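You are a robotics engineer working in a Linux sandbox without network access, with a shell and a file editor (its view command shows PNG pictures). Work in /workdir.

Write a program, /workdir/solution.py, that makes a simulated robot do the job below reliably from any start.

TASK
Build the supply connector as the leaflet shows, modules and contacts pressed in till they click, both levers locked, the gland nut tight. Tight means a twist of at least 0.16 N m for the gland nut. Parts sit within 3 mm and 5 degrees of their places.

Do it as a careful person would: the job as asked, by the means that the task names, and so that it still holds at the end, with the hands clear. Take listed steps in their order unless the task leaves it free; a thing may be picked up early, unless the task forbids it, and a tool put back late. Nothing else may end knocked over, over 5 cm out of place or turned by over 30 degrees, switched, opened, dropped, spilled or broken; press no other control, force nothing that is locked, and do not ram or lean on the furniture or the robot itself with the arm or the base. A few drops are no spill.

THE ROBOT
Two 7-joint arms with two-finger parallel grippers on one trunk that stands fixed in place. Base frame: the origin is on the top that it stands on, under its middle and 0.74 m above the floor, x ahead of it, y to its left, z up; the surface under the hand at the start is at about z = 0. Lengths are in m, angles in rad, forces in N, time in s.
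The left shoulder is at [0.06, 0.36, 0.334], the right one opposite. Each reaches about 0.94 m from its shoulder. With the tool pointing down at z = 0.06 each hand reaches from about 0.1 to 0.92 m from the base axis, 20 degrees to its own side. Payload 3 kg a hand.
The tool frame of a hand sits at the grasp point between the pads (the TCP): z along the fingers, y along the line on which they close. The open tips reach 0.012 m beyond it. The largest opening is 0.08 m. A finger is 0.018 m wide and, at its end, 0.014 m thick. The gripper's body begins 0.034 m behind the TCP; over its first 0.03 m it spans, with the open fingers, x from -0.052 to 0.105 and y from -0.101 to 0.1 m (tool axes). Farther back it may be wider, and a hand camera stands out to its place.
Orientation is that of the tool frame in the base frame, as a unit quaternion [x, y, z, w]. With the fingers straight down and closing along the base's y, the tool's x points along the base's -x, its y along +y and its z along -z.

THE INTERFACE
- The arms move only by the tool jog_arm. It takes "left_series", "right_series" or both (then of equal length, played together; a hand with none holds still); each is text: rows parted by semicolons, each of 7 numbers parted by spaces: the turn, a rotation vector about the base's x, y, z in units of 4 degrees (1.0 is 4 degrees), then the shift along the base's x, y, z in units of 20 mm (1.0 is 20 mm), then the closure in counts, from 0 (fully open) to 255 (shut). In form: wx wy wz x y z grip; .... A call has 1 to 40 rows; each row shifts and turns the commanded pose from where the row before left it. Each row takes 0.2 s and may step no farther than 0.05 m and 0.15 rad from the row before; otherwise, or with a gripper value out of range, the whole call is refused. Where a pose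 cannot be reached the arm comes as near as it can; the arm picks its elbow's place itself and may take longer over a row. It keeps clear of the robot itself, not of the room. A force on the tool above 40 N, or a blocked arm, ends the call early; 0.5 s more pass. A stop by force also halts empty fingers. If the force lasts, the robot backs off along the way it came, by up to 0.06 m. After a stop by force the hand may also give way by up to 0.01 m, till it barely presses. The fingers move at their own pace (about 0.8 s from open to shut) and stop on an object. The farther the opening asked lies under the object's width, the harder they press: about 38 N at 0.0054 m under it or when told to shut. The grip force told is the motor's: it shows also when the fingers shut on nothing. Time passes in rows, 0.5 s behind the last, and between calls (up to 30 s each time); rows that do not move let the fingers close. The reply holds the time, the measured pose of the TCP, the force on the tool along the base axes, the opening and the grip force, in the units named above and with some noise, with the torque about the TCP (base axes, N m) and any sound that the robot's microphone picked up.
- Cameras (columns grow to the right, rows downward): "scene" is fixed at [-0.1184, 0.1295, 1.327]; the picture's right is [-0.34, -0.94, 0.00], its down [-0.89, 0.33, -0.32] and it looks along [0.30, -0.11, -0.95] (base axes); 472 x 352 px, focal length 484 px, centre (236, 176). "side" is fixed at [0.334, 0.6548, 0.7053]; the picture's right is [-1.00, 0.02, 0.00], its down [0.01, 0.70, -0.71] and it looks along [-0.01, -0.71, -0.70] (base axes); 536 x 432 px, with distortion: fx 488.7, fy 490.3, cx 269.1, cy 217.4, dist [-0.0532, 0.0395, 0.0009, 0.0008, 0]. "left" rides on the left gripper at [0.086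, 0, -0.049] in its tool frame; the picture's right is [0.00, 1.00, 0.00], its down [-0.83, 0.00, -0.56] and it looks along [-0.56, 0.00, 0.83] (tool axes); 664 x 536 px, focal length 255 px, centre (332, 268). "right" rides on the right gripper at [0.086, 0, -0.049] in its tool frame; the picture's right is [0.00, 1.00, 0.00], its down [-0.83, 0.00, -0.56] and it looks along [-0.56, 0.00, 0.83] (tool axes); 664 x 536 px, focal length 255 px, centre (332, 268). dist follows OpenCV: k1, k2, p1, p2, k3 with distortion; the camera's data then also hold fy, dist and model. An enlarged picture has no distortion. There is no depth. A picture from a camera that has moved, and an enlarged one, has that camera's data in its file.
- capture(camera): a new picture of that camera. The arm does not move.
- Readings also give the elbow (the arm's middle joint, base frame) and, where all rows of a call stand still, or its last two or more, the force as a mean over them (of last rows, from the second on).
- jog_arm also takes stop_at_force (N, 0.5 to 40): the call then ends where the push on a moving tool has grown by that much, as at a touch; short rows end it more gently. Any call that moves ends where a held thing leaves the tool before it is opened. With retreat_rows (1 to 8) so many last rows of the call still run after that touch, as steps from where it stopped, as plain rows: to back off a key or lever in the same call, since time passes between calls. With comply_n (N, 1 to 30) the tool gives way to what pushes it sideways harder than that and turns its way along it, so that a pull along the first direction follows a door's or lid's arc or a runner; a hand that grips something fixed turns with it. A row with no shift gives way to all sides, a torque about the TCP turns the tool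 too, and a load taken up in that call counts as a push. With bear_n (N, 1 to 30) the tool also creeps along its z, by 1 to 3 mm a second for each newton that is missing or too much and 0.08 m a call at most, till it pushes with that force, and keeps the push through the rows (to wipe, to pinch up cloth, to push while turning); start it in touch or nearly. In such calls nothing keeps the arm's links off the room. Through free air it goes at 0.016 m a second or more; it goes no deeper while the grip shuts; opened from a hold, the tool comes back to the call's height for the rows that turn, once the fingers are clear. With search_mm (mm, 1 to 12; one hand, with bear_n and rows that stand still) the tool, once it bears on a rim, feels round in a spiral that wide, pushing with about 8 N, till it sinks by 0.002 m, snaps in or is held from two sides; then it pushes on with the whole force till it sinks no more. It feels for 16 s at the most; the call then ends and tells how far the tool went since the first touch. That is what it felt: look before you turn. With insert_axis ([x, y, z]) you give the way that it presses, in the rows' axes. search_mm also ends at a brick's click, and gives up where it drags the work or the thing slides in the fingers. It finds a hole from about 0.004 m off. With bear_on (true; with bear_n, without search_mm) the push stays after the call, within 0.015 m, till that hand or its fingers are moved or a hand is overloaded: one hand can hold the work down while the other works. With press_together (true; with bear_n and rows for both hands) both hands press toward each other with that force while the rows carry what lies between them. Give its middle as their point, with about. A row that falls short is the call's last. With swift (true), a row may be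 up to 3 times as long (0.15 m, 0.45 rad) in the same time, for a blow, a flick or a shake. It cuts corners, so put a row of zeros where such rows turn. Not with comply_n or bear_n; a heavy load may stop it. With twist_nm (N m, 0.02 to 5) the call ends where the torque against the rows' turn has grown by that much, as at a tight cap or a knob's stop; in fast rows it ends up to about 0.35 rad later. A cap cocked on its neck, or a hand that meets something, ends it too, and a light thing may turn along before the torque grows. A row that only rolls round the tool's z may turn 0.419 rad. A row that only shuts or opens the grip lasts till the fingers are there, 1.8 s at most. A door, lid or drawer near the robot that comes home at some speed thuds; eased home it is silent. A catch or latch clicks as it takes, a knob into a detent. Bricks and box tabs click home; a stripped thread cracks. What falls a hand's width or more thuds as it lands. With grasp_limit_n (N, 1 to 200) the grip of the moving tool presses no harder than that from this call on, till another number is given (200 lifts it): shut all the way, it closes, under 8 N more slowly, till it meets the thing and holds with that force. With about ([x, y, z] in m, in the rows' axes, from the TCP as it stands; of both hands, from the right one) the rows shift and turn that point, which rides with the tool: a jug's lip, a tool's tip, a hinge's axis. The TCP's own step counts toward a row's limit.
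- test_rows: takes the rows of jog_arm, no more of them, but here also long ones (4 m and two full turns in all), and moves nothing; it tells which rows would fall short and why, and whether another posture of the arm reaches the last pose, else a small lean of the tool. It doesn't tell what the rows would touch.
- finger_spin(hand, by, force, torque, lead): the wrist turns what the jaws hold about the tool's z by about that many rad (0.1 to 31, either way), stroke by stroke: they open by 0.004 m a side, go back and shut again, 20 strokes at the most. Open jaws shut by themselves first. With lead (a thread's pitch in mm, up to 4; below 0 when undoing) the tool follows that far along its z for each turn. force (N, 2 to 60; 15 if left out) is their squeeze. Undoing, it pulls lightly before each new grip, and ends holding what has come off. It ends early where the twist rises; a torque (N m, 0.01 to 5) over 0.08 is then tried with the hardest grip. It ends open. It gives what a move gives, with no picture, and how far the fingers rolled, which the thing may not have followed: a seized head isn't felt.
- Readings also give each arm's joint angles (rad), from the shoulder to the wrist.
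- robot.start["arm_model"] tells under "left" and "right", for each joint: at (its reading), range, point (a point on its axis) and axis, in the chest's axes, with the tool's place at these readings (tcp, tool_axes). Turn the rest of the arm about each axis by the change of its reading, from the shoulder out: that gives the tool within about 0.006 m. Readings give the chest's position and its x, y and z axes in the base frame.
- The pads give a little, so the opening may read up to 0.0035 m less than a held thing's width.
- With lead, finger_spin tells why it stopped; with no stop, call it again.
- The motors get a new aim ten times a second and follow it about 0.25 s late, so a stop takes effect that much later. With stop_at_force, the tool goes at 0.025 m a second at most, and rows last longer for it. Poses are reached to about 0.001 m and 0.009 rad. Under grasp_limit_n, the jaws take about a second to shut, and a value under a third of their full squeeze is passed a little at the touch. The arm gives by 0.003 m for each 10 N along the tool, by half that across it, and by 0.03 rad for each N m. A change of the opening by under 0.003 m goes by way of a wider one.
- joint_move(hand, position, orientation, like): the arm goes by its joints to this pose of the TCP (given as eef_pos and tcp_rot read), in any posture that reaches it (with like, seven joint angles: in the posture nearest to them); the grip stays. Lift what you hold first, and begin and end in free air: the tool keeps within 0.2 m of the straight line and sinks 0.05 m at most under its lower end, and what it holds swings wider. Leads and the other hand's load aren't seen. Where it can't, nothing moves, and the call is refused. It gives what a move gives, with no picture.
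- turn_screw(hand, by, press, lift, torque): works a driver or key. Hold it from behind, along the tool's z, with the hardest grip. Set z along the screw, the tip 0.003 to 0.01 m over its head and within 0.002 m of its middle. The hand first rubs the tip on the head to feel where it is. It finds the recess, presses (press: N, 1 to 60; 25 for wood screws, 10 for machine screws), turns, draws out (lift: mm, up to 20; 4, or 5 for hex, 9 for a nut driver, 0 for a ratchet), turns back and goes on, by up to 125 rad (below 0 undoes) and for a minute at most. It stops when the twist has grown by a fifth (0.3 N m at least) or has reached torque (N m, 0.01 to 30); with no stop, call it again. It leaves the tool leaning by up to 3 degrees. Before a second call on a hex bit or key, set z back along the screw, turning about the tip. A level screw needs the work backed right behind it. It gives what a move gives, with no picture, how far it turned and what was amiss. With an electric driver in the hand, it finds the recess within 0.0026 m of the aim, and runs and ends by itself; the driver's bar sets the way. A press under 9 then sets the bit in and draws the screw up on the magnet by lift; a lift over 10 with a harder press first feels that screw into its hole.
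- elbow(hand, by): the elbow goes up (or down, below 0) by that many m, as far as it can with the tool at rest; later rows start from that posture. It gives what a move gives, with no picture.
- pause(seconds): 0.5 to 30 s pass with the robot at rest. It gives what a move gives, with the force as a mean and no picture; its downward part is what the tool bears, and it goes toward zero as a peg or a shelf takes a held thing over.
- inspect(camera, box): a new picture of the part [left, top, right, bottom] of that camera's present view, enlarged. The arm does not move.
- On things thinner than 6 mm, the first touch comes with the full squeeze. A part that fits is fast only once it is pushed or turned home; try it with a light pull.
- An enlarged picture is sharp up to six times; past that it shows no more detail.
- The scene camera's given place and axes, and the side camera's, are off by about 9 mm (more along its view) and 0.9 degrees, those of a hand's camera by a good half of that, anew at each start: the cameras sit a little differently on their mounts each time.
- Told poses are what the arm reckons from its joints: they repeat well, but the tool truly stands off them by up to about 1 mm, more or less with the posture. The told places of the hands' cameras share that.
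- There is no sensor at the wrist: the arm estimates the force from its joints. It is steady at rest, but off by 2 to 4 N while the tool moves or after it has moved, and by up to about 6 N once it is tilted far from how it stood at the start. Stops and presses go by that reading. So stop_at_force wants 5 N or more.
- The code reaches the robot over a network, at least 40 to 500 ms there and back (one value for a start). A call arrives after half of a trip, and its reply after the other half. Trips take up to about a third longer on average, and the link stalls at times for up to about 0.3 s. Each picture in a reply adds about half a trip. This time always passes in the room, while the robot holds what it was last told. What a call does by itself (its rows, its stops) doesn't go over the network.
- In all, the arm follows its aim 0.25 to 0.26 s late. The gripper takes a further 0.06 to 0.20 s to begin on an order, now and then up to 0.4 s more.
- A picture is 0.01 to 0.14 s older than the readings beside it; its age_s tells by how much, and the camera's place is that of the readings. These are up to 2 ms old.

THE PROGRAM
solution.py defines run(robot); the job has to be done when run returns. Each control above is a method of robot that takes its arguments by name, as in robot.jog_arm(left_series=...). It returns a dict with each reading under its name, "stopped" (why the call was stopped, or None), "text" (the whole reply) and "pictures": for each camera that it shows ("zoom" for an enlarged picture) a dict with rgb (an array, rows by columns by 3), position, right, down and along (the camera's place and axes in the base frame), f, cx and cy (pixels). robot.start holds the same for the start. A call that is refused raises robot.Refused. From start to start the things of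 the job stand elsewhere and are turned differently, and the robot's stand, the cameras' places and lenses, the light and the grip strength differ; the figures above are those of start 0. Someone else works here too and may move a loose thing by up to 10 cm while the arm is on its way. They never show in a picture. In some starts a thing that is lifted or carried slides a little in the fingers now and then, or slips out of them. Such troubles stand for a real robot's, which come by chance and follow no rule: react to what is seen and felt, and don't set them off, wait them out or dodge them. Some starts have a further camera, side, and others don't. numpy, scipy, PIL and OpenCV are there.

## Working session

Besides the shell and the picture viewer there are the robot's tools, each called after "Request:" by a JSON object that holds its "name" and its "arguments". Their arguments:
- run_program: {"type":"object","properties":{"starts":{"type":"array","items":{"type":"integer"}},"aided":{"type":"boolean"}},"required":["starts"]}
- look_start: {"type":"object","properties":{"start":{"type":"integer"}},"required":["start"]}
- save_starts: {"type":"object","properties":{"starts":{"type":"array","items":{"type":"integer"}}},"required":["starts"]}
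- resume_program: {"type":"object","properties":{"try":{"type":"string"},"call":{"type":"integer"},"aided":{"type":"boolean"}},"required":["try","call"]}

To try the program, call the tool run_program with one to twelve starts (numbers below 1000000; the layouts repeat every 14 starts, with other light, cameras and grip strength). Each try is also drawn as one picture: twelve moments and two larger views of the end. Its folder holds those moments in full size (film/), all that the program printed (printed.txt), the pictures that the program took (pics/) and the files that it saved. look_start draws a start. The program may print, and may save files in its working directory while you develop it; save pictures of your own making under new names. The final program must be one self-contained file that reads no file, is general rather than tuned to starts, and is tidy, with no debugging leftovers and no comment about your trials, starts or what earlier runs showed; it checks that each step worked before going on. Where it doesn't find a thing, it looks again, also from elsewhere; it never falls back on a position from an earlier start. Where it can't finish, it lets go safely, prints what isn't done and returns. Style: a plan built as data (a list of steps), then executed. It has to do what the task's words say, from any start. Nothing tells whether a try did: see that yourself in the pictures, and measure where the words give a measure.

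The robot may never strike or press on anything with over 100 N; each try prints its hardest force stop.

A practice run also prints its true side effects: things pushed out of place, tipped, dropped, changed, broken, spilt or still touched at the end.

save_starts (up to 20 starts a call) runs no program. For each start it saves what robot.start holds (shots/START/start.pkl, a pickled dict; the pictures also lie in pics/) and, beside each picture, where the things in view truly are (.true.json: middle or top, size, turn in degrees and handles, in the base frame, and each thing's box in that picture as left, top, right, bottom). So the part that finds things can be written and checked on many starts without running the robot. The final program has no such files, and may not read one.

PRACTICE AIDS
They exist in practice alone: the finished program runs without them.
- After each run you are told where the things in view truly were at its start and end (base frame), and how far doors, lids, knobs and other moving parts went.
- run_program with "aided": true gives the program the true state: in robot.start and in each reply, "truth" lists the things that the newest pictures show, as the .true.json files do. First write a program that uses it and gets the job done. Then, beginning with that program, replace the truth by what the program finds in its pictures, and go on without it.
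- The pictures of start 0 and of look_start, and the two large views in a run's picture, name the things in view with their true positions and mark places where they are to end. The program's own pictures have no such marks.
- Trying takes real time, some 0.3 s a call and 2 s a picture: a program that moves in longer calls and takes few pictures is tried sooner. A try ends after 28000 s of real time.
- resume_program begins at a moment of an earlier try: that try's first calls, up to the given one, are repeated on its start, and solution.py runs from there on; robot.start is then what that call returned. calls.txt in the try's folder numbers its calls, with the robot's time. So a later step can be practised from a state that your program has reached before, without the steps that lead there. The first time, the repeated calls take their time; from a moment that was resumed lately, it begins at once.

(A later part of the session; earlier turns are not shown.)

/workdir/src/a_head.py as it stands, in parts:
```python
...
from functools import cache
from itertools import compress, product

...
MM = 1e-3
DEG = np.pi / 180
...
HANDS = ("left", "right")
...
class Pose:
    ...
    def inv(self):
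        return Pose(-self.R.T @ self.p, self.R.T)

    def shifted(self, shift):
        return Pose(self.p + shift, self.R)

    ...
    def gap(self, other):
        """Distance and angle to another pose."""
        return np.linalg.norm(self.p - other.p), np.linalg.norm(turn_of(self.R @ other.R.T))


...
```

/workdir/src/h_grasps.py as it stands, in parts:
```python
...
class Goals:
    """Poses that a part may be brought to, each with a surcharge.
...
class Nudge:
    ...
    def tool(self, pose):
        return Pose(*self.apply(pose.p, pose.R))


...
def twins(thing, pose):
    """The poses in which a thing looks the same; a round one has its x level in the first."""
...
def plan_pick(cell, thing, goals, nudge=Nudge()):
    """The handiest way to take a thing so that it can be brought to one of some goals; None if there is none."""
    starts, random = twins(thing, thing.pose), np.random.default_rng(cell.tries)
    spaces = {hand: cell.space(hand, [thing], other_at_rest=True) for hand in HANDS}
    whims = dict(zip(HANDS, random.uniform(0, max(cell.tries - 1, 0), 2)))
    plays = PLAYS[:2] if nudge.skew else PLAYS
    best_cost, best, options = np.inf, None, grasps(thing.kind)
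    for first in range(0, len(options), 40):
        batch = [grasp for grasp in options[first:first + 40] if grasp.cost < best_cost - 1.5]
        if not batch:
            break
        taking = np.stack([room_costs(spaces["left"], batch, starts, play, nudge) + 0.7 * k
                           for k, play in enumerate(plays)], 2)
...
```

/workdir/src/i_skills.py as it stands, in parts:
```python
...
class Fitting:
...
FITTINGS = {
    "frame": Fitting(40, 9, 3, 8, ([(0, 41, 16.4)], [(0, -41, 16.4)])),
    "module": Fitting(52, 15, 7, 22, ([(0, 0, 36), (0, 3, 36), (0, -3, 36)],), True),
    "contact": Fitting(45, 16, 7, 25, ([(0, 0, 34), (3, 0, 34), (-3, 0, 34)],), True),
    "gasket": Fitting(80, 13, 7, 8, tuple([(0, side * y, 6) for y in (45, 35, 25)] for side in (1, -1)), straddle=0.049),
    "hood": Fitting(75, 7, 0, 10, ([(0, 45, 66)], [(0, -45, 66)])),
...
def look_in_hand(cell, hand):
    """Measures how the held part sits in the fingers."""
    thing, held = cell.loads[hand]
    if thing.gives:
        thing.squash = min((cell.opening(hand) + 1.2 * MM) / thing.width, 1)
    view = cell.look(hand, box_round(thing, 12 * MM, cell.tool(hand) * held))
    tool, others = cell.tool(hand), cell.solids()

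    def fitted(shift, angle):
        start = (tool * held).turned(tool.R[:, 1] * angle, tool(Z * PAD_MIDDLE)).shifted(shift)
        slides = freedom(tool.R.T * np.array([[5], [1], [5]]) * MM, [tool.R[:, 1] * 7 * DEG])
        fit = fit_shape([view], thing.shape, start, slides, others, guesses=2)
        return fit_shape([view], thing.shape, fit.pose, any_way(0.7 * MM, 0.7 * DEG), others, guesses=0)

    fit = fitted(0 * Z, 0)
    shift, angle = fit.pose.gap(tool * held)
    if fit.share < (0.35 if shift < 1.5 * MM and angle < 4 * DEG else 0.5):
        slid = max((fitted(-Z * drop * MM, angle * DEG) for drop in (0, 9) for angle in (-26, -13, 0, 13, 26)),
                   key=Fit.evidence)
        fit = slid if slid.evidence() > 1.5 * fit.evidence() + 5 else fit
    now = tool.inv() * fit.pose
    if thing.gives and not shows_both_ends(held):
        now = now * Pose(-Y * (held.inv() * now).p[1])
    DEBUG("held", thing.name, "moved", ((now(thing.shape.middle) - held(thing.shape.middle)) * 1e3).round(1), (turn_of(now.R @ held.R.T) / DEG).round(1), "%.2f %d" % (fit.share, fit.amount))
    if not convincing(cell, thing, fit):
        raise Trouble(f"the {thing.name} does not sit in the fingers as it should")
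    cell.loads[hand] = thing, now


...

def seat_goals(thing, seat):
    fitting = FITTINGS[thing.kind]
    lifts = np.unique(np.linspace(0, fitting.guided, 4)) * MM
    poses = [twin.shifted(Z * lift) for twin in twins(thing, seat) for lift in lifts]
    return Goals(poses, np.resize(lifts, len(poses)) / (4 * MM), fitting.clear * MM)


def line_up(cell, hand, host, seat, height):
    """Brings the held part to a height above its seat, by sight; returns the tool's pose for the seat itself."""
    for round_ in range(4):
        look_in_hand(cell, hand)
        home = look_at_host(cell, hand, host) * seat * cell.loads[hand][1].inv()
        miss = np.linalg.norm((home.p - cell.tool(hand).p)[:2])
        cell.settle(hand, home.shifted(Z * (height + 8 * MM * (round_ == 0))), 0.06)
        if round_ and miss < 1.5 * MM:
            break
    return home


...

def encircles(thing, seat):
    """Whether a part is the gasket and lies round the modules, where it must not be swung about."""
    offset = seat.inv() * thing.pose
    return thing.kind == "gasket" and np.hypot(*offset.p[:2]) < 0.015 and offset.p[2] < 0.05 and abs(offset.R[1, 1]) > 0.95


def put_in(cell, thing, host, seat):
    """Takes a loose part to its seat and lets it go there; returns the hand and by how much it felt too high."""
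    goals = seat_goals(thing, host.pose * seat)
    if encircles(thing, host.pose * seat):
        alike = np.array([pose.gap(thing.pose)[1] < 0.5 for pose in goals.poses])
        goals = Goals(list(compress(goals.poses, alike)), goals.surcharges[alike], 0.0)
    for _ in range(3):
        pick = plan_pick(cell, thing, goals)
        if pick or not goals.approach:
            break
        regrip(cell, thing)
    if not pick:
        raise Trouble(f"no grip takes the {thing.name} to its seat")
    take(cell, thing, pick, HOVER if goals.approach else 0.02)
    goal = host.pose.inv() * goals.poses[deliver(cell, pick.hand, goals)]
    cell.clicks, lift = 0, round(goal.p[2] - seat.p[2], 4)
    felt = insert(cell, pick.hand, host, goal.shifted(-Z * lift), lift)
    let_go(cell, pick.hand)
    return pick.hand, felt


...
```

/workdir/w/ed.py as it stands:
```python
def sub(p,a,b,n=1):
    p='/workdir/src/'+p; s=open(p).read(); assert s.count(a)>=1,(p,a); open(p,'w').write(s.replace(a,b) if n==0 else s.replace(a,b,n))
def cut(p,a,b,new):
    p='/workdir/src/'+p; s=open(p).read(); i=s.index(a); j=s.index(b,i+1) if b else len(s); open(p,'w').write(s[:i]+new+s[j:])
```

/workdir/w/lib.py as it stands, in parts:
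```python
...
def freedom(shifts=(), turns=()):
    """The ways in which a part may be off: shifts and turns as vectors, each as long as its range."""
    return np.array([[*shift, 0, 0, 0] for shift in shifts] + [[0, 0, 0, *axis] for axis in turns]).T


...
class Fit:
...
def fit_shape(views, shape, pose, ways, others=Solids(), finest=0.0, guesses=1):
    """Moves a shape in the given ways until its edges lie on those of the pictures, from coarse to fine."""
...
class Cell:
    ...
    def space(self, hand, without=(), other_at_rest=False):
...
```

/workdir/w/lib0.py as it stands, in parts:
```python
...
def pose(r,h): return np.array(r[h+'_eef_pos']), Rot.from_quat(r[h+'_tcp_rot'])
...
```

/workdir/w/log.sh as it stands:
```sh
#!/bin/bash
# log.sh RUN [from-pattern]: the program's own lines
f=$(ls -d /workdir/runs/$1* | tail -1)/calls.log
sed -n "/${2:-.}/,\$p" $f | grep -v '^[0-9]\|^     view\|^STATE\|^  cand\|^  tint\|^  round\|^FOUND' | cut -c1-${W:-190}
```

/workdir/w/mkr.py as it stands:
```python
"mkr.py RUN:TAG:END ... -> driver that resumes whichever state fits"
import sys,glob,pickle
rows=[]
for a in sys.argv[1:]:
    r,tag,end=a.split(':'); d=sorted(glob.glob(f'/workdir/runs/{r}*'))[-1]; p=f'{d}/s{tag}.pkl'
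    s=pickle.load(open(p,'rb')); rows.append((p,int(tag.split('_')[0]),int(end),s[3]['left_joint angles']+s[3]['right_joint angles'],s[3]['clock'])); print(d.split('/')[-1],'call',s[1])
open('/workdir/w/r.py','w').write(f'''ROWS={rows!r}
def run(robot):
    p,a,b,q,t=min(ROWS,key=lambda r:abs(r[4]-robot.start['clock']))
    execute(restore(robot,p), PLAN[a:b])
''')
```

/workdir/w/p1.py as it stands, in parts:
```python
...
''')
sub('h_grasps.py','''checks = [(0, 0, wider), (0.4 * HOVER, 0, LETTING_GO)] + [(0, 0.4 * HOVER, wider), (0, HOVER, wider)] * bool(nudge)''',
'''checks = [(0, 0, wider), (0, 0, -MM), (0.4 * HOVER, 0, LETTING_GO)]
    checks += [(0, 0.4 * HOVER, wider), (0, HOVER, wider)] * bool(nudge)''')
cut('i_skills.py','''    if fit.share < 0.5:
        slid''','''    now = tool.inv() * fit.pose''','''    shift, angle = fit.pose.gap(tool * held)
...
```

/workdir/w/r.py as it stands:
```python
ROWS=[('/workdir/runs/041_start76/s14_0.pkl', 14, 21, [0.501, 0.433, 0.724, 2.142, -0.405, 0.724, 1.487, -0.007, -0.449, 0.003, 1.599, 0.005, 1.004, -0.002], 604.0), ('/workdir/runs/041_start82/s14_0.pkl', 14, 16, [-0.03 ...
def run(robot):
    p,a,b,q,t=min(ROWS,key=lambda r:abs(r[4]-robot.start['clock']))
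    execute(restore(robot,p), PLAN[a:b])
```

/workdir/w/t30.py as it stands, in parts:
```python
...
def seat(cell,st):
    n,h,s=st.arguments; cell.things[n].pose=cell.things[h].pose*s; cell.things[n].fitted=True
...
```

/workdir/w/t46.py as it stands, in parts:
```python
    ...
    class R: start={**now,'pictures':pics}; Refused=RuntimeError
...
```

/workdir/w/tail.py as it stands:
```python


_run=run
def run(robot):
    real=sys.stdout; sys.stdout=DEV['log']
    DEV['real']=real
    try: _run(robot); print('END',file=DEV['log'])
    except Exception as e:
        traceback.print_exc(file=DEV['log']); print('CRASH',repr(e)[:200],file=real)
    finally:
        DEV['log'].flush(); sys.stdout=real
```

Request:
{"name": "resume_program", "arguments": {"try": "041_start82", "call": 334}}

```text
start 82: the program ran to its end; ended at 684 s after 93 calls; force stops 0; side effects: none; picture: runs/045_start82/film.png
truly, at the start (base frame, m): module frame middle [0.399, -0.016, 0.009], turned 137.0 degrees; red gasket middle [0.197, -0.343, 0.013], turned -93.0 degrees; connector hood middle [0.374, -0.474, 0.04], turned 140.0 degrees; blue gland plug middle [0.253, -0.586, 0.012], turned 18.0 degrees; beige signal module middle [0.456, 0.159, 0.018], turned -37.0 degrees; blue air module middle [0.284, 0.396, 0.018], turned -19.0 degrees; black power module middle [0.296, 0.175, 0.022], turned 128.0 degrees; green data module middle [0.427, 0.088, 0.018], turned -110.0 degrees; orange motor module middle [0.241, 0.208, 0.022], turned 52.0 degrees; white coax module middle [0.057, 0.163, 0.018], turned 90.0 degrees; power contact middle [0.163, -0.008, 0.017], turned 91.0 degrees; power contact middle [0.32, -0.22, 0.017], turned 148.0 degrees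; gland nut middle [0.329, -0.346, 0.013], turned 21.0 degrees; connector leaflet middle [0.607, -0.102, 0.133], turned -95.0 degrees; gasket rest middle [0.197, -0.343, 0.005], turned -93.0 degrees; right locking lever middle [0.255, -0.183, 0.027], turned to 48.0 degrees (shut 0.0, open 48.0)
truly, at the end (base frame, m): module frame middle [0.255, -0.075, 0.049], turned -90.0 degrees; red gasket middle [0.256, -0.08, 0.039], turned 90.0 degrees; connector hood middle [0.255, -0.08, 0.082], turned -90.0 degrees; blue gland plug middle [0.253, -0.586, 0.012], turned 18.0 degrees; beige signal module middle [0.255, -0.028, 0.061], turned -90.0 degrees; blue air module middle [0.255, -0.049, 0.061], turned 89.0 degrees; black power module middle [0.255, -0.069, 0.061], turned 90.0 degrees; green data module middle [0.255, -0.09, 0.061], turned -90.0 degrees; orange motor module middle [0.255, -0.11, 0.061], turned 90.0 degrees; white coax module middle [0.255, -0.131, 0.061], turned -90.0 degrees; power contact middle [0.262, -0.069, 0.08], turned 76.0 degrees; power contact middle [0.247, -0.069, 0.08], turned -179.0 degrees; gland nut middle [0.329, -0.346, 0.013], turned 21.0 degrees
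truly, parts that move: right locking lever turns from 0 (shut) to 48 (open) degrees: 48 at the start, 48 to 48 on the way, 48 at the end; left locking lever turns from 0 (shut) to 48 (open) degrees: 48 at the start, 48 to 48 on the way, 48 at the end
The connector is built.
```

Request:
{"name": "resume_program", "arguments": {"try": "041_start82", "call": 414}}

```text
start 82: the program ran to its end; ended at 756 s after 40 calls; force stops 0; side effects: none; picture: runs/046_start82/film.png
truly, at the start (base frame, m): module frame middle [0.399, -0.016, 0.009], turned 137.0 degrees; red gasket middle [0.197, -0.343, 0.013], turned -93.0 degrees; connector hood middle [0.374, -0.474, 0.04], turned 140.0 degrees; blue gland plug middle [0.253, -0.586, 0.012], turned 18.0 degrees; beige signal module middle [0.456, 0.159, 0.018], turned -37.0 degrees; blue air module middle [0.284, 0.396, 0.018], turned -19.0 degrees; black power module middle [0.296, 0.175, 0.022], turned 128.0 degrees; green data module middle [0.427, 0.088, 0.018], turned -110.0 degrees; orange motor module middle [0.241, 0.208, 0.022], turned 52.0 degrees; white coax module middle [0.057, 0.163, 0.018], turned 90.0 degrees; power contact middle [0.163, -0.008, 0.017], turned 91.0 degrees; power contact middle [0.32, -0.22, 0.017], turned 148.0 degrees; gland nut middle [0.329, -0.346, 0.013], turned 21.0 degrees; connector leaflet middle [0.607, -0.102, 0.133], turned -95.0 degrees; gasket rest middle [0.197, -0.343, 0.005], turned -93.0 degrees; right locking lever middle [0.255, -0.183, 0.027], turned to 48.0 degrees (shut 0.0, open 48.0)
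truly, at the end (base frame, m): module frame middle [0.255, -0.075, 0.049], turned -90.0 degrees; red gasket middle [0.256, -0.073, 0.045], turned 90.0 degrees; connector hood middle [0.374, -0.474, 0.04], turned 140.0 degrees; blue gland plug middle [0.253, -0.586, 0.012], turned 18.0 degrees; beige signal module middle [0.255, -0.028, 0.061], turned -90.0 degrees; blue air module middle [0.255, -0.049, 0.061], turned 89.0 degrees; black power module middle [0.255, -0.069, 0.061], turned 90.0 degrees; green data module middle [0.255, -0.09, 0.061], turned -90.0 degrees; orange motor module middle [0.255, -0.11, 0.061], turned 90.0 degrees; white coax module middle [0.255, -0.131, 0.061], turned -90.0 degrees; power contact middle [0.262, -0.069, 0.08], turned 76.0 degrees; power contact middle [0.247, -0.069, 0.08], turned -179.0 degrees; gland nut middle [0.329, -0.346, 0.013], turned 21.0 degrees
truly, parts that move: right locking lever turns from 0 (shut) to 48 (open) degrees: 48 at the start, 48 to 48 on the way, 48 at the end; left locking lever turns from 0 (shut) to 48 (open) degrees: 48 at the start, 48 to 48 on the way, 48 at the end
Trouble with the gasket on the housing: the gasket does not sit in the fingers as it should
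Trouble with the gasket on the housing: no grip takes the gasket to its seat
Trouble with the gasket on the housing: no grip takes the gasket to its seat
Trouble with the gasket on the housing: no grip takes the gasket to its seat
Trouble with the gasket on the housing: no grip takes the gasket to its seat
Trouble with the gasket on the housing: no grip takes the gasket to its seat
Trouble with the gasket on the housing: no grip takes the gasket to its seat
Not done: the gasket on the housing
```

```bash
cd /workdir/w; grep -v "  view\|joint_move" ../runs/046_start82/calls.log | sed 's/head pan, tilt: \[[^]]*\]//' | cut -c1-200 | head -48; echo; W=150 ./log.sh 044 | sed -n 1,24p; echo; W=150 ./log.sh 045 | sed -n 1,30p; cat t31.out | tail -7
```

```text
STATE 14_0 call 414
===== the gasket on the housing 0 step 14 cpu 0 rss 102
pick gasket ('left', '[  0.   -10.91  12.88] yaw -90.00 tilt 165.00', 73, np.float64(4.7), Nudge(skew=0.0, offset=0.0, leeway=0.0))
417 t=668.5 jog_arm left {'left_series': 1, 'grasp_limit_n': 200} p [534.6 359.7 846.9] F [-1.8, 0.9, 1.8] open 73.3 g 0.0  
422 t=676.6 inspect left {'box': [159, 90, 507, 371]} p [ 256.1 -101.5  110.2] F [1.0, 0.3, 1.5] open 73.3 g 0.0  
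loose gasket [256.2  -81.36  43.52] yaw -0.48 tilt 4.62 moved [1.3 0.  1.3] 0.41 204
423 t=678.4 jog_arm left {'left_series': 4} p [257.2 -97.9  95.3] F [0.1, 0.8, 1.8] open 73.3 g 0.1  
424 t=681.1 jog_arm left {'left_series': 10, 'stop_at_force': 8} p [257.1 -91.1  57.5] F [0.1, 0.3, 1.1] open 73.3 g 0.1  
425 t=683.9 jog_arm left {'left_series': 1, 'grasp_limit_n': 2} p [256.7 -91.1  57.5] F [-0.2, 0.2, 0.8] open 57.1 g 3.4  
426 t=685.6 pause right {'seconds': 1.0} p [ 535.4 -359.7  846. ] F [1.2, 2.9, 2.1] open 34.4 g 0.1  
gripped 57.1 [0.2964 0.1292 0.2979]
427 t=686.9 jog_arm left {'left_series': 3} p [256.6 -90.8  77.6] F [0.3, 0.9, -0.2] open 57.1 g 3.6  
428 t=686.9 inspect left {'box': [53, 45, 616, 500]} p [256.6 -90.8  77.6] F [0.3, 0.9, -0.2] open 57.1 g 3.6  
held gasket moved [-5.8  0.4  0.3] [ 0.8  1.1 -0.4] 0.36 151

Trouble with the gasket on the housing: the gasket does not sit in the fingers as it should
429 t=689.6 jog_arm left {'left_series': 16, 'stop_at_force': 6} p [256.3 -90.9  56.8] F [-0.6, 1.0, 0.2] open 57.2 g 2.3  stopped in row 6 (left hand): the force on the tool changed by as much as was
430 t=691.1 pause right {'seconds': 0.8} p [ 535.4 -359.7  846. ] F [-0.1, 2.4, 1.9] open 34.4 g 0.0  
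431 t=692.2 jog_arm left {'left_series': 1, 'grasp_limit_n': 200} p [256.2 -91.   57. ] F [-1.0, 1.5, -0.3] open 61.2 g 0.1  
432 t=693.9 jog_arm left {'left_series': 5} p [256.8 -91.  112.3] F [0.4, 0.6, 0.2] open 61.2 g 0.0  
the gasket was set down out of place
433 t=695.6 jog_arm left {'left_series': 5} p [256.7 -90.7 162. ] F [0.9, 0.0, -0.3] open 61.2 g 0.0  
STATE 14_1 call 433
===== the gasket on the housing 1 step 14 cpu 4 rss 136
440 t=707.8 inspect right {'box': [181, 9, 584, 334]} p [253.6 -19.1 271.1] F [0.1, -1.9, 0.6] open 34.4 g 0.1  
442 t=711.3 inspect right {'box': [167, 11, 556, 325]} p [307.7 -66.4 274.1] F [-1.4, -2.4, 0.8] open 34.4 g 0.1  
444 t=713.1 inspect right {'box': [186, 25, 571, 336]} p [ 320.8 -129.5  263.9] F [-0.3, -0.3, 1.3] open 34.4 g 0.0  
446 t=716.1 inspect right {'box': [75, 26, 521, 386]} p [ 328.3 -176.1  241.2] F [-1.7, 1.9, 1.7] open 34.4 g 0.0  
  cand gasket [256.36 -73.02  48.  ] yaw -0.29 tilt 0.00 1.07
448 t=722.0 inspect right {'box': [195, 77, 447, 280]} p [221.2 -36.6 301.2] F [0.7, -1.1, -0.7] open 34.4 g 0.0  
450 t=724.6 inspect right {'box': [156, 21, 499, 298]} p [288.7 -11.3 296.5] F [-0.7, -2.0, 0.2] open 34.4 g 0.1  
452 t=726.9 inspect right {'box': [188, 67, 469, 294]} p [ 360.  -176.4  260.6] F [-2.7, 1.0, 1.9] open 34.4 g 0.0  
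    examined 3 level [255.01 -77.37  54.46] yaw -0.44 tilt 180.00 0.44 askew [254.96 -72.52  50.08] yaw -0.19 tilt 174.70 0.60 466
FOUND gasket [254.96 -72.52  50.08] yaw -0.19 tilt 174.70 0.70 True
pick gasket None

Trouble with the gasket on the housing: no grip takes the gasket to its seat
STATE 14_2 call 452
===== the gasket on the housing 2 step 14 cpu 15 rss 293
pick gasket None

Trouble with the gasket on the housing: no grip takes the gasket to its seat
STATE 14_3 call 452
===== the gasket on the housing 3 step 14 cpu 19 rss 293
pick gasket None

Trouble with the gasket on the housing: no grip takes the gasket to its seat
STATE 14_4 call 452

===== the gasket on the housing 0 step 14 cpu 0 rss 100
pick gasket ('right', '[ 0.   10.91 12.88] yaw 90.00 tilt 165.00', 73, np.float64(5.3), Nudge(skew=0.0, offset=0.0, leeway=0.0))
loose gasket [ 161.47 -481.49   10.05] yaw 172.42 tilt 0.00 moved [-0.4 -0.6  0.1] 0.74 261
gripped 42.1 [ 0.4699 -0.5964  0.3658]
held gasket moved [-0.3 -0.6  2. ] [ 0.  -0.3  0. ] 0.63 196
held gasket moved [-0.   0.1  0. ] [-0.  -0.  -0.1] 0.64 207
host housing [ 255.67 -179.55   -0.03] yaw 0.07 tilt 0.00 moved [ 0.3 -0.3 -0. ] 0.64 319
held gasket moved [ 0.5 -0.  -0.8] [-0.1  0.1  0. ] 0.63 206
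host housing [ 255.86 -179.41   -0.23] yaw 0.10 tilt 0.00 moved [ 0.5 -0.1 -0.2] 0.56 225
held gasket moved [-0.   0.  -0.1] [-0.  -0.1 -0. ] 0.64 183
host housing [ 255.82 -179.57    0.07] yaw 0.10 tilt 0.00 moved [ 0.5 -0.3  0.1] 0.55 184
held gasket moved [ 0.  -0.1  0.1] [0.1 0.1 0.1] 0.64 155
host housing [ 255.89 -179.56    0.34] yaw 0.04 tilt 0.00 moved [ 0.5 -0.3  0.3] 0.53 120
in [0.1 0.4 4.1] [-1.2 -0.3  1.2] lift 2.3
host housing [ 255.35 -179.65    0.03] yaw 0.17 tilt 0.00 moved [-0.  -0.4  0. ] 0.68 222
push 8 [-0.   0.1 -0.3] [-1.5 -1.8  1.2] 0
pressed -0.3 [-1.5 -1.8  1.2] 0
host housing [ 255.51 -179.55    1.26] yaw -0.12 tilt 0.00 moved [ 0.1 -0.3  1.3] 0.64 225
push 8 [ 0.1 -0.4 -1.6] [0.2 0.4 4.9] 0
pressed -1.6 [0.2 0.4 4.9] 0
host housing [ 255.83 -179.45    1.16] yaw -0.11 tilt 0.00 moved [ 0.5 -0.2  1.2] 0.67 237
seated gasket [ 255.91 -179.76   35.55] yaw 0.10 tilt 0.00 [ 0.1 -0.3 -1.6] 0.85 77 clicks 0
===== the hood on the housing 0 step 15 cpu 9 rss 140
pick hood ('right', '[  0.   -25.75  55.03] yaw 90.00 tilt 150.00', 71, np.float64(6.1), Nudge(skew=0.0, offset=0.0, leeway=0.0))

===== the gasket on the housing 0 step 14 cpu 0 rss 100
pick gasket None
pick gasket ('left', '[-12.25 -79.5   13.18] yaw -0.00 tilt 140.00', 15, np.float64(14.6), Nudge(skew=0.0, offset=0.0, leeway=0.0))
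loose gasket [ 197.21 -343.49   10.22] yaw 177.37 tilt 0.00 moved [-0.1 -0.2  0.2] 0.73 359
gripped 4.1 [-0.1951  0.1414  0.1956]
held gasket moved [ 0.3  0.  -0. ] [ 0.2 -0.5  0.1] 0.67 305
held gasket moved [ 0.1 -0.  -0.1] [-0.2  0.9 -0.1] 0.65 307
pick gasket ('left', '[  0. -20.  14.] yaw 90.00 tilt 180.00', 73, np.float64(8.2), Nudge(skew=0.0, offset=0.0, leeway=0.0))
loose gasket [480.97 259.9    0.4 ] yaw 149.95 tilt 0.00 moved [ 1.  -0.2  0.4] 0.77 264
gripped 39.2 [0.2176 0.1914 0.1047]
held gasket moved [ 0.  -0.2  1.2] [-0.2 -0.1 -0. ] 0.58 230
held gasket moved [ 0.  -0.  -0.1] [-0.1 -0.1  0. ] 0.54 232
host housing [255.85 -79.51  -0.2 ] yaw 0.14 tilt 0.00 moved [ 0.5  0.4 -0.2] 0.69 311
held gasket moved [-0.   0.1 -1.3] [ 0.6  0.2 -0.1] 0.51 242
host housing [255.89 -79.66   0.01] yaw 0.11 tilt 0.00 moved [0.5 0.3 0. ] 0.74 363
held gasket moved [ 0.   0.  -0.1] [-0.1 -0.1  0. ] 0.53 234
host housing [256.09 -79.54  -0.15] yaw 0.13 tilt 0.00 moved [ 0.7  0.4 -0.1] 0.71 306
held gasket moved [0.  0.1 0. ] [ 0.3 -0.2 -0. ] 0.55 180
host housing [256.09 -79.62   0.2 ] yaw 0.07 tilt 0.00 moved [0.7 0.3 0.2] 0.64 208
in [0.3 0.  1.4] [-0.4  0.   0.7] lift 0.0
host housing [256.48 -79.9   -0.09] yaw 0.13 tilt 0.00 moved [ 1.1  0.1 -0.1] 0.68 265
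push 8 [-0.2  0.1  0.2] [0.  0.7 1.6] 0
pressed 0.2 [0.  0.7 1.6] 0
host housing [256.22 -79.44  -0.18] yaw 0.07 tilt 0.00 moved [ 0.9  0.5 -0.2] 0.71 233
push 8 [0.4 0.1 0.4] [0.2 0.  2.5] 0
pressed 0.4 [0.2 0.  2.5] 0
host housing [256.12 -79.47   0.  ] yaw 0.08 tilt 0.00 moved [0.8 0.5 0. ] 0.71 236
seated gasket [256.52 -79.67  35.71] yaw 0.11 tilt 0.00 [ 0.4 -0.2 -0.3] 0.62 122 clicks 0
===== the hood on the housing 0 step 15 cpu 9 rss 139
pick hood ('right', '[ 0.   0.  55.5] yaw 90.00 tilt 180.00', 71, np.float64(1.8), Nudge(skew=0.0, offset=0.0, leeway=0.0))
7 fram:l0/w38+16/l0 beig:r0/w18+16/l0 blue:l0/w30+16/l0 blac:l0/w30+16/l0 gree:l0/w30+16/l0 oran:s0,0RE[r0/w18+10]r0/w30+16/l0(9s) whit:l15/w30+16/l0 firs:l0/w11+16/l0(4s) seco:r50/w11+16/l0(6s) gask:l15/w57+16/l5 hood:r35/w27+16/l0 plug:l0/w18+16/l2(3s) nut:r15/w34+16/l0
8 fram:l0/w38+16/l0 beig:r0/w30+16/l0 blue:l0/w30+16/l0 blac:r0/w30+16/l0 gree:r15/w30+16/l0 oran:r0/w30+16/l0 whit:l0/w30+16/l0 firs:r15/w11+16/l0(6s) seco:l0/w11+16/l0(4s) gask:l15/w57+16/l5 hood:r0/w27+16/l0 plug:l0/w18+16/l2(6s) nut:r0/w34+16/l0
9 fram:l0/w43+6/l0 beig:r0/w30+16/l0 blue:l0/w30+16/l0 blac:l15/w30+16/l0 gree:l0/w30+16/l0 oran:l30/w30+16/l0 whit:l0/w30+16/l0 firs:l15/w11+16/l0(7s) seco:s-17,-12RE[r145/w8+34]r60/w11+16/l2(26s) gask:s0,0RE[l0/w5+16]l0/w57+16/l0(5s) hood:l0/w55+16/l0 plug:r0/w18+16/l2 nut:r0/w34+16/l0
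10 fram:l0/w38+16/l0 beig:l0/w30+16/l0 blue:s0,0RE[l90/w36+16]l60/w30+16/l7(3s) blac:r0/w30+16/l0 gree:r0/w30+16/l0 oran:l0/w30+16/l0 whit:l0/w30+16/l0 firs:l0/w11+16/l0(4s) seco:l0/w11+16/l0(3s) gask:l15/w57+16/l5 hood:r0/w55+16/l0 plug:r0/w18+16/l2 nut:l30/w34+16/l0
11 fram:l0/w38+16/l0 beig:l0/w30+16/l0 blue:r15/w30+16/l0 blac:r15/w30+16/l0 gree:l0/w30+16/l0 oran:l15/w30+16/l0 whit:r0/w30+16/l0 firs:l0/w11+16/l0(5s) seco:l0/w11+16/l0(4s) gask:s0,0RE[l0/w5+16]l0/w57+16/l0(5s) hood:r0/w55+16/l0 plug:r0/w18+16/l2(3s) nut:r0/w34+16/l0
12 fram:l0/w38+16/l0 beig:l0/w30+16/l0 blue:l0/w30+16/l0 blac:r0/w30+16/l0 gree:l0/w30+16/l0 oran:r0/w30+16/l0 whit:r15/w30+16/l0 firs:l0/w11+16/l0(3s) seco:l0/w11+16/l0(5s) gask:s0,0RE[l35/w5+10]l15/w57+16/l5 hood:r0/w55+16/l0 plug:r0/w18+16/l2 nut:l0/w34+16/l0
13 fram:l0/w38+16/l0 beig:l35/w30+16/l2 blue:l0/w30+16/l0 blac:l15/w30+16/l0 gree:l0/w30+16/l0 oran:l0/w30+16/l0 whit:l0/w30+16/l0 firs:l0/w11+16/l0(7s) seco:r15/w11+16/l0(6s) gask:s0,0RE[r15/w5+10]r15/w57+16/l5(7s) hood:r40/w27+16/l0 plug:l0/w18+16/l2(5s) nut:r15/w34+16/l0
```

```bash
cd /workdir/w; cat > e.py <<'E'
from ed import *
sub('a_head.py','from itertools import compress, product','from itertools import product')
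cut('i_skills.py','def encircles(','def put_in(','')
cut('i_skills.py','def seat_goals(','def line_up(','''def encircles(thing, seat):
    """Whether a part is the gasket and lies round the modules, where it must not be swung about."""
    offset = seat.inv() * thing.pose
    return thing.kind == "gasket" and np.hypot(*offset.p[:2]) < 0.02 and offset.p[2] < 0.05 and abs(offset.R[1, 1]) > 0.95


def seat_goals(thing, seat):
    fitting, there = FITTINGS[thing.kind], encircles(thing, seat)
    lifts = np.unique(np.linspace(0, fitting.guided, 4)) * MM
    poses = [twin.shifted(Z * lift) for twin in ([seat] if there else twins(thing, seat)) for lift in lifts]
    return Goals(poses, np.resize(lifts, len(poses)) / (4 * MM), 0.0 if there else fitting.clear * MM)


''')
sub('i_skills.py','''    if encircles(thing, host.pose * seat):
        alike = np.array([pose.gap(thing.pose)[1] < 0.5 for pose in goals.poses])
        goals = Goals(list(compress(goals.poses, alike)), goals.surcharges[alike], 0.0)
''','')
sub('h_grasps.py','''    spaces = {hand: cell.space(hand, [thing], other_at_rest=True) for hand in HANDS}
''','''    if not goals.approach:
        starts = [min(starts, key=lambda pose: pose.gap(goals.poses[0])[1])]
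    spaces = {hand: cell.space(hand, [thing], other_at_rest=True) for hand in HANDS}
''')
sub('i_skills.py','''        slid = max((fitted(-Z * drop * MM, angle * DEG) for drop in (0, 9) for angle in (-26, -13, 0, 13, 26)),
                   key=Fit.evidence)
''','''        slides = [(-Z * drop * MM, angle * DEG) for drop in (0, 9) for angle in (-26, -13, 0, 13, 26)]
        slides += [(tool.R[:, 0] * along * MM, 0) for along in (-8, 8)]
        slid = max((fitted(*slide) for slide in slides), key=Fit.evidence)
''')
sub('i_skills.py','''        slides = freedom(tool.R.T * np.array([[5], [1], [5]]) * MM, [tool.R[:, 1] * 7 * DEG])
        fit = fit_shape([view], thing.shape, start, slides, others, guesses=2)''','''        ways = freedom(tool.R.T * np.array([[5], [1], [5]]) * MM, [tool.R[:, 1] * 7 * DEG])
        fit = fit_shape([view], thing.shape, start, ways, others, guesses=2)''')
E
python e.py; python mkr.py 041_start82:14_1:15 041_start77:14_0:15 046_start82:14_2:15; ./build.sh dev w/r.py
```

```text
041_start82 call 414
041_start77 call 371
046_start82 call 452
```

Request:
{"name": "resume_program", "arguments": {"try": "041_start82", "call": 414}}

```text
start 82: the program ran to its end; ended at 736 s after 50 calls; force stops 0; side effects: none; picture: runs/047_start82/film.png
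truly, at the start (base frame, m): module frame middle [0.399, -0.016, 0.009], turned 137.0 degrees; red gasket middle [0.197, -0.343, 0.013], turned -93.0 degrees; connector hood middle [0.374, -0.474, 0.04], turned 140.0 degrees; blue gland plug middle [0.253, -0.586, 0.012], turned 18.0 degrees; beige signal module middle [0.456, 0.159, 0.018], turned -37.0 degrees; blue air module middle [0.284, 0.396, 0.018], turned -19.0 degrees; black power module middle [0.296, 0.175, 0.022], turned 128.0 degrees; green data module middle [0.427, 0.088, 0.018], turned -110.0 degrees; orange motor module middle [0.241, 0.208, 0.022], turned 52.0 degrees; white coax module middle [0.057, 0.163, 0.018], turned 90.0 degrees; power contact middle [0.163, -0.008, 0.017], turned 91.0 degrees; power contact middle [0.32, -0.22, 0.017], turned 148.0 degrees; gland nut middle [0.329, -0.346, 0.013], turned 21.0 degrees; connector leaflet middle [0.607, -0.102, 0.133], turned -95.0 degrees; gasket rest middle [0.197, -0.343, 0.005], turned -93.0 degrees; right locking lever middle [0.255, -0.183, 0.027], turned to 48.0 degrees (shut 0.0, open 48.0)
truly, at the end (base frame, m): module frame middle [0.255, -0.075, 0.049], turned -90.0 degrees; red gasket middle [0.255, -0.08, 0.039], turned 90.0 degrees; connector hood middle [0.374, -0.474, 0.04], turned 140.0 degrees; blue gland plug middle [0.253, -0.586, 0.012], turned 18.0 degrees; beige signal module middle [0.255, -0.028, 0.061], turned -90.0 degrees; blue air module middle [0.255, -0.049, 0.061], turned 89.0 degrees; black power module middle [0.255, -0.069, 0.061], turned 90.0 degrees; green data module middle [0.255, -0.09, 0.061], turned -90.0 degrees; orange motor module middle [0.255, -0.11, 0.061], turned 90.0 degrees; white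 coax module middle [0.255, -0.131, 0.061], turned -90.0 degrees; power contact middle [0.262, -0.069, 0.08], turned 76.0 degrees; power contact middle [0.247, -0.069, 0.08], turned -179.0 degrees; gland nut middle [0.329, -0.346, 0.013], turned 21.0 degrees
truly, parts that move: right locking lever turns from 0 (shut) to 48 (open) degrees: 48 at the start, 48 to 48 on the way, 48 at the end; left locking lever turns from 0 (shut) to 48 (open) degrees: 48 at the start, 48 to 48 on the way, 48 at the end
The connector is built.
```

```bash
cd /workdir && ls && wc -l src/*.py && cat w/build.sh && cat w/dev.py | head -120 && free -m
```

```text
pics
runs
shots
solution.py
src
start0
w
   161 src/a_head.py
   143 src/b_kin.py
   184 src/c_parts.py
   211 src/d_sight.py
   139 src/e_paths.py
   289 src/f_cell.py
   225 src/g_find.py
   325 src/g_survey.py
   234 src/h_grasps.py
   456 src/i_skills.py
   105 src/z_plan.py
  2472 total
#!/bin/bash
# build.sh            -> w/lib.py
# build.sh final      -> solution.py without hooks
# build.sh dev [file] -> solution.py with hooks (and a driver)
cd /workdir; cat src/[a-z]_*.py > w/lib.py
if [ "$1" = final ]; then grep -v '^ *DEBUG(' w/lib.py > solution.py; fi
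if [ "$1" = dev ]; then cat w/lib.py w/dev.py $2 w/tail.py > solution.py; fi
cat >> w/lib.py <<'F'

DEBUG=print
def show(P): return '%s yaw %.2f tilt %.2f'%(np.round(P.p*1e3,2),np.arctan2(P.R[1,0],P.R[0,0])/DEG,np.arccos(np.clip(P.R[2,2],-1,1))/DEG)
F


# ===== development hooks =====
import pickle, time, traceback, sys
np.set_printoptions(precision=4,suppress=True,linewidth=200)
def short(r): return ' | '.join(l for l in r['text'].split('\n') if not l.startswith(('left_','right_','chest','clock','left joints allow','right joints allow')))
def show(P): return '%s yaw %.2f tilt %.2f'%(np.round(P.p*1e3,2),np.arctan2(P.R[1,0],P.R[0,0])/DEG,np.arccos(np.clip(P.R[2,2],-1,1))/DEG)
DEBUG=print
DEV=dict(n=0,calls=0,log=open('calls.log','w'),tag='',truth={})
def gaps(cell,h,q):
    c=arm_spheres(link_frames(h,q)); T=tool_frames(h,q); o=HANDS[1-HANDS.index(h)]; oc=arm_spheres(link_frames(o,cell.joints(o)))
    f=lambda a:'%d@%d'%(a.min()*1e3,a.argmin()); out=''
    for nm,S in (('feet',FEET),('stand',STAND)):
        d=S.distance(c)-LINK_RADII
        out+=' %s links %s hand %s'%(nm,[f(d[:,LINK_OF==k].min(1)) for k in range(2,6)],f((S.distance(carried(HAND_SPHERES,*T))-HAND_SPHERES[:,3]).min(1)))
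    g=lambda i,j:f(sphere_gap(c[:,LINK_OF==i],LINK_RADII[LINK_OF==i],c[:,LINK_OF==j],LINK_RADII[LINK_OF==j]))
    return out+' other '+f(sphere_gap(c[:,LINK_OF>0],LINK_RADII[LINK_OF>0],oc,LINK_RADII))+' self %s'%{(i,j):g(i,j) for i,j in ((0,5),(0,6),(1,4),(1,5),(1,6),(2,6),(4,6))}+' room '+f(joint_room(q))
_ask=Cell.ask
def ask(self,control,**k):
    DEV['calls']+=1
    h=k.get('hand') or k.get('camera') or ('left' if 'left_series' in k else 'right')
    try: r=_ask(self,control,**k)
    except Exception as e:
        print('EXC',DEV['calls'],control,e,file=DEV['log'],flush=True); DEV['calls']-=1
        if control=='joint_move': print('EXC from',self.joints(h).tolist(),'to',np.round(k['like'],3).tolist(),gaps(self,h,np.linspace(self.joints(h),k['like'],30)),file=DEV['log'],flush=True)
        raise
    o={a:(len(b.split(';')) if a.endswith('series') else b) for a,b in k.items() if a not in('position','orientation','like','hand','camera')}
    if h in HANDS:
        print(DEV['calls'],'t=%.1f'%r['clock'],control,h,o,'p',np.round(self.tool(h).p*1e3,1),'F',r[h+'_contact_force'],'open %.1f'%(r[h+'_opening']*1e3),'g',r[h+'_grasp_force'],('q %s drift %.2f'%(r[h+'_joint angles'],np.abs(self.joints(h)-k['like']).max()) if control=='joint_move' else ''),'' if control in('inspect','capture') else short(r),file=DEV['log'],flush=True)
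    if r.get('truth'): DEV['truth']=r['truth']
    return r
Cell.ask=ask
_look=Cell.look
def look(self,hand,box=None):
    v=_look(self,hand,box); DEV['n']+=1; v.id=DEV['n']
    pic=self.now['pictures'][hand if box is None else 'zoom']
    pickle.dump(dict(png=cv2.imencode('.png',v.rgb)[1],pic={a:b for a,b in pic.items() if a!='rgb'},hand=hand,mount=(self.mounts[hand].p,self.mounts[hand].R),
        blinds=[(p.p,p.R,h,r) for p,h,r in v.blinds.items],tool=(self.tool(hand).p,self.tool(hand).R),opening=self.opening(hand),call=DEV['calls'],truth=self.now.get('truth'),
        things={n:(t.kind,t.pose.p,t.pose.R,t.fitted) for n,t in self.things.items()},
        load=self.loads[hand] and (self.loads[hand][0].name,self.loads[hand][1].p,self.loads[hand][1].R),caller=[f.name for f in traceback.extract_stack()[-5:-1]]),open('v%03d.pkl'%DEV['n'],'wb'))
    print('     view',DEV['n'],file=DEV['log'],flush=True)
    return v
Cell.look=look
def dump(cell,tag):
    d={k:v for k,v in cell.__dict__.items() if k not in('robot','now')}
    def enc(x):
        if isinstance(x,Pose): return ('Pose',x.p,x.R)
        if isinstance(x,Thing): return ('Thing',{k:enc(v) for k,v in x.__dict__.items()})
        if isinstance(x,dict): return {k:enc(v) for k,v in x.items()}
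        if isinstance(x,tuple): return ('tuple',[enc(v) for v in x])
        return x
    pickle.dump((enc(d),DEV['calls'],DEV['n'],{k:v for k,v in cell.now.items() if k!='pictures'},cell.robot.start['pictures']),open(f's{tag}.pkl','wb')); _print('STATE',tag,'call',DEV['calls'])
def restore(robot,path):
    d,DEV['calls'],DEV['n'],now,pics=pickle.load(open(path,'rb'))
    def dec(x):
        if isinstance(x,dict): return {k:dec(v) for k,v in x.items()}
        if isinstance(x,tuple):
            if x[0]=='Pose': return Pose(x[1],x[2])
            if x[0]=='Thing': return Thing(**dec(x[1]))
            return tuple(dec(v) for v in x[1])
        return x
    robot.start.update({**now,**robot.start,'pictures':pics})
    cell=Cell(robot); cell.__dict__.update(dec(d))
    for h,l in cell.loads.items():
        if l: cell.loads[h]=cell.things[l[0].name],l[1]
    return cell
def from_truth(cell,robot):
    LAY=pickle.load(open('/workdir/w/layouts.pkl','rb'))
    for k,L in LAY.items():
        c=[t['centre'] for t in robot.start['truth'] if t['name']=='connector leaflet'][0]
        a,p,R=L['leaflet']
        if np.linalg.norm((p+R@[.0965,0,0]-c)[:2])<.003: break
    print('layout',k)
    for n,(a,p,R) in L.items():
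        n={'contact':'first contact','contact2':'second contact'}.get(n,n); cell.things[n]=Thing(n,a,Pose(p,R),a in('housing','leaflet'))
    cell.searching=False; cell.set_housing(cell.housing)
def checkpoint(cell,step):
    n=[s.title for s in PLAN].index(step.title)
    dump(cell,'%d_%d'%(n,cell.tries)); import resource; return 'step %d cpu %d rss %d'%(n,time.process_time(),resource.getrusage(0).ru_maxrss/1024)
_print=print
def print(*a,**k):
    _print(*a,**k)
    if 'file' not in k and 'real' in DEV and str(a[0]).startswith(('Trouble','Not ','The ','While','Putting')): _print(*[str(x)[:150] for x in a],file=DEV['real'])
DEBUG=_print
               total        used        free      shared  buff/cache   available
Mem:            3984         374        3500          13         342        3610
Swap:              0           0           0
```

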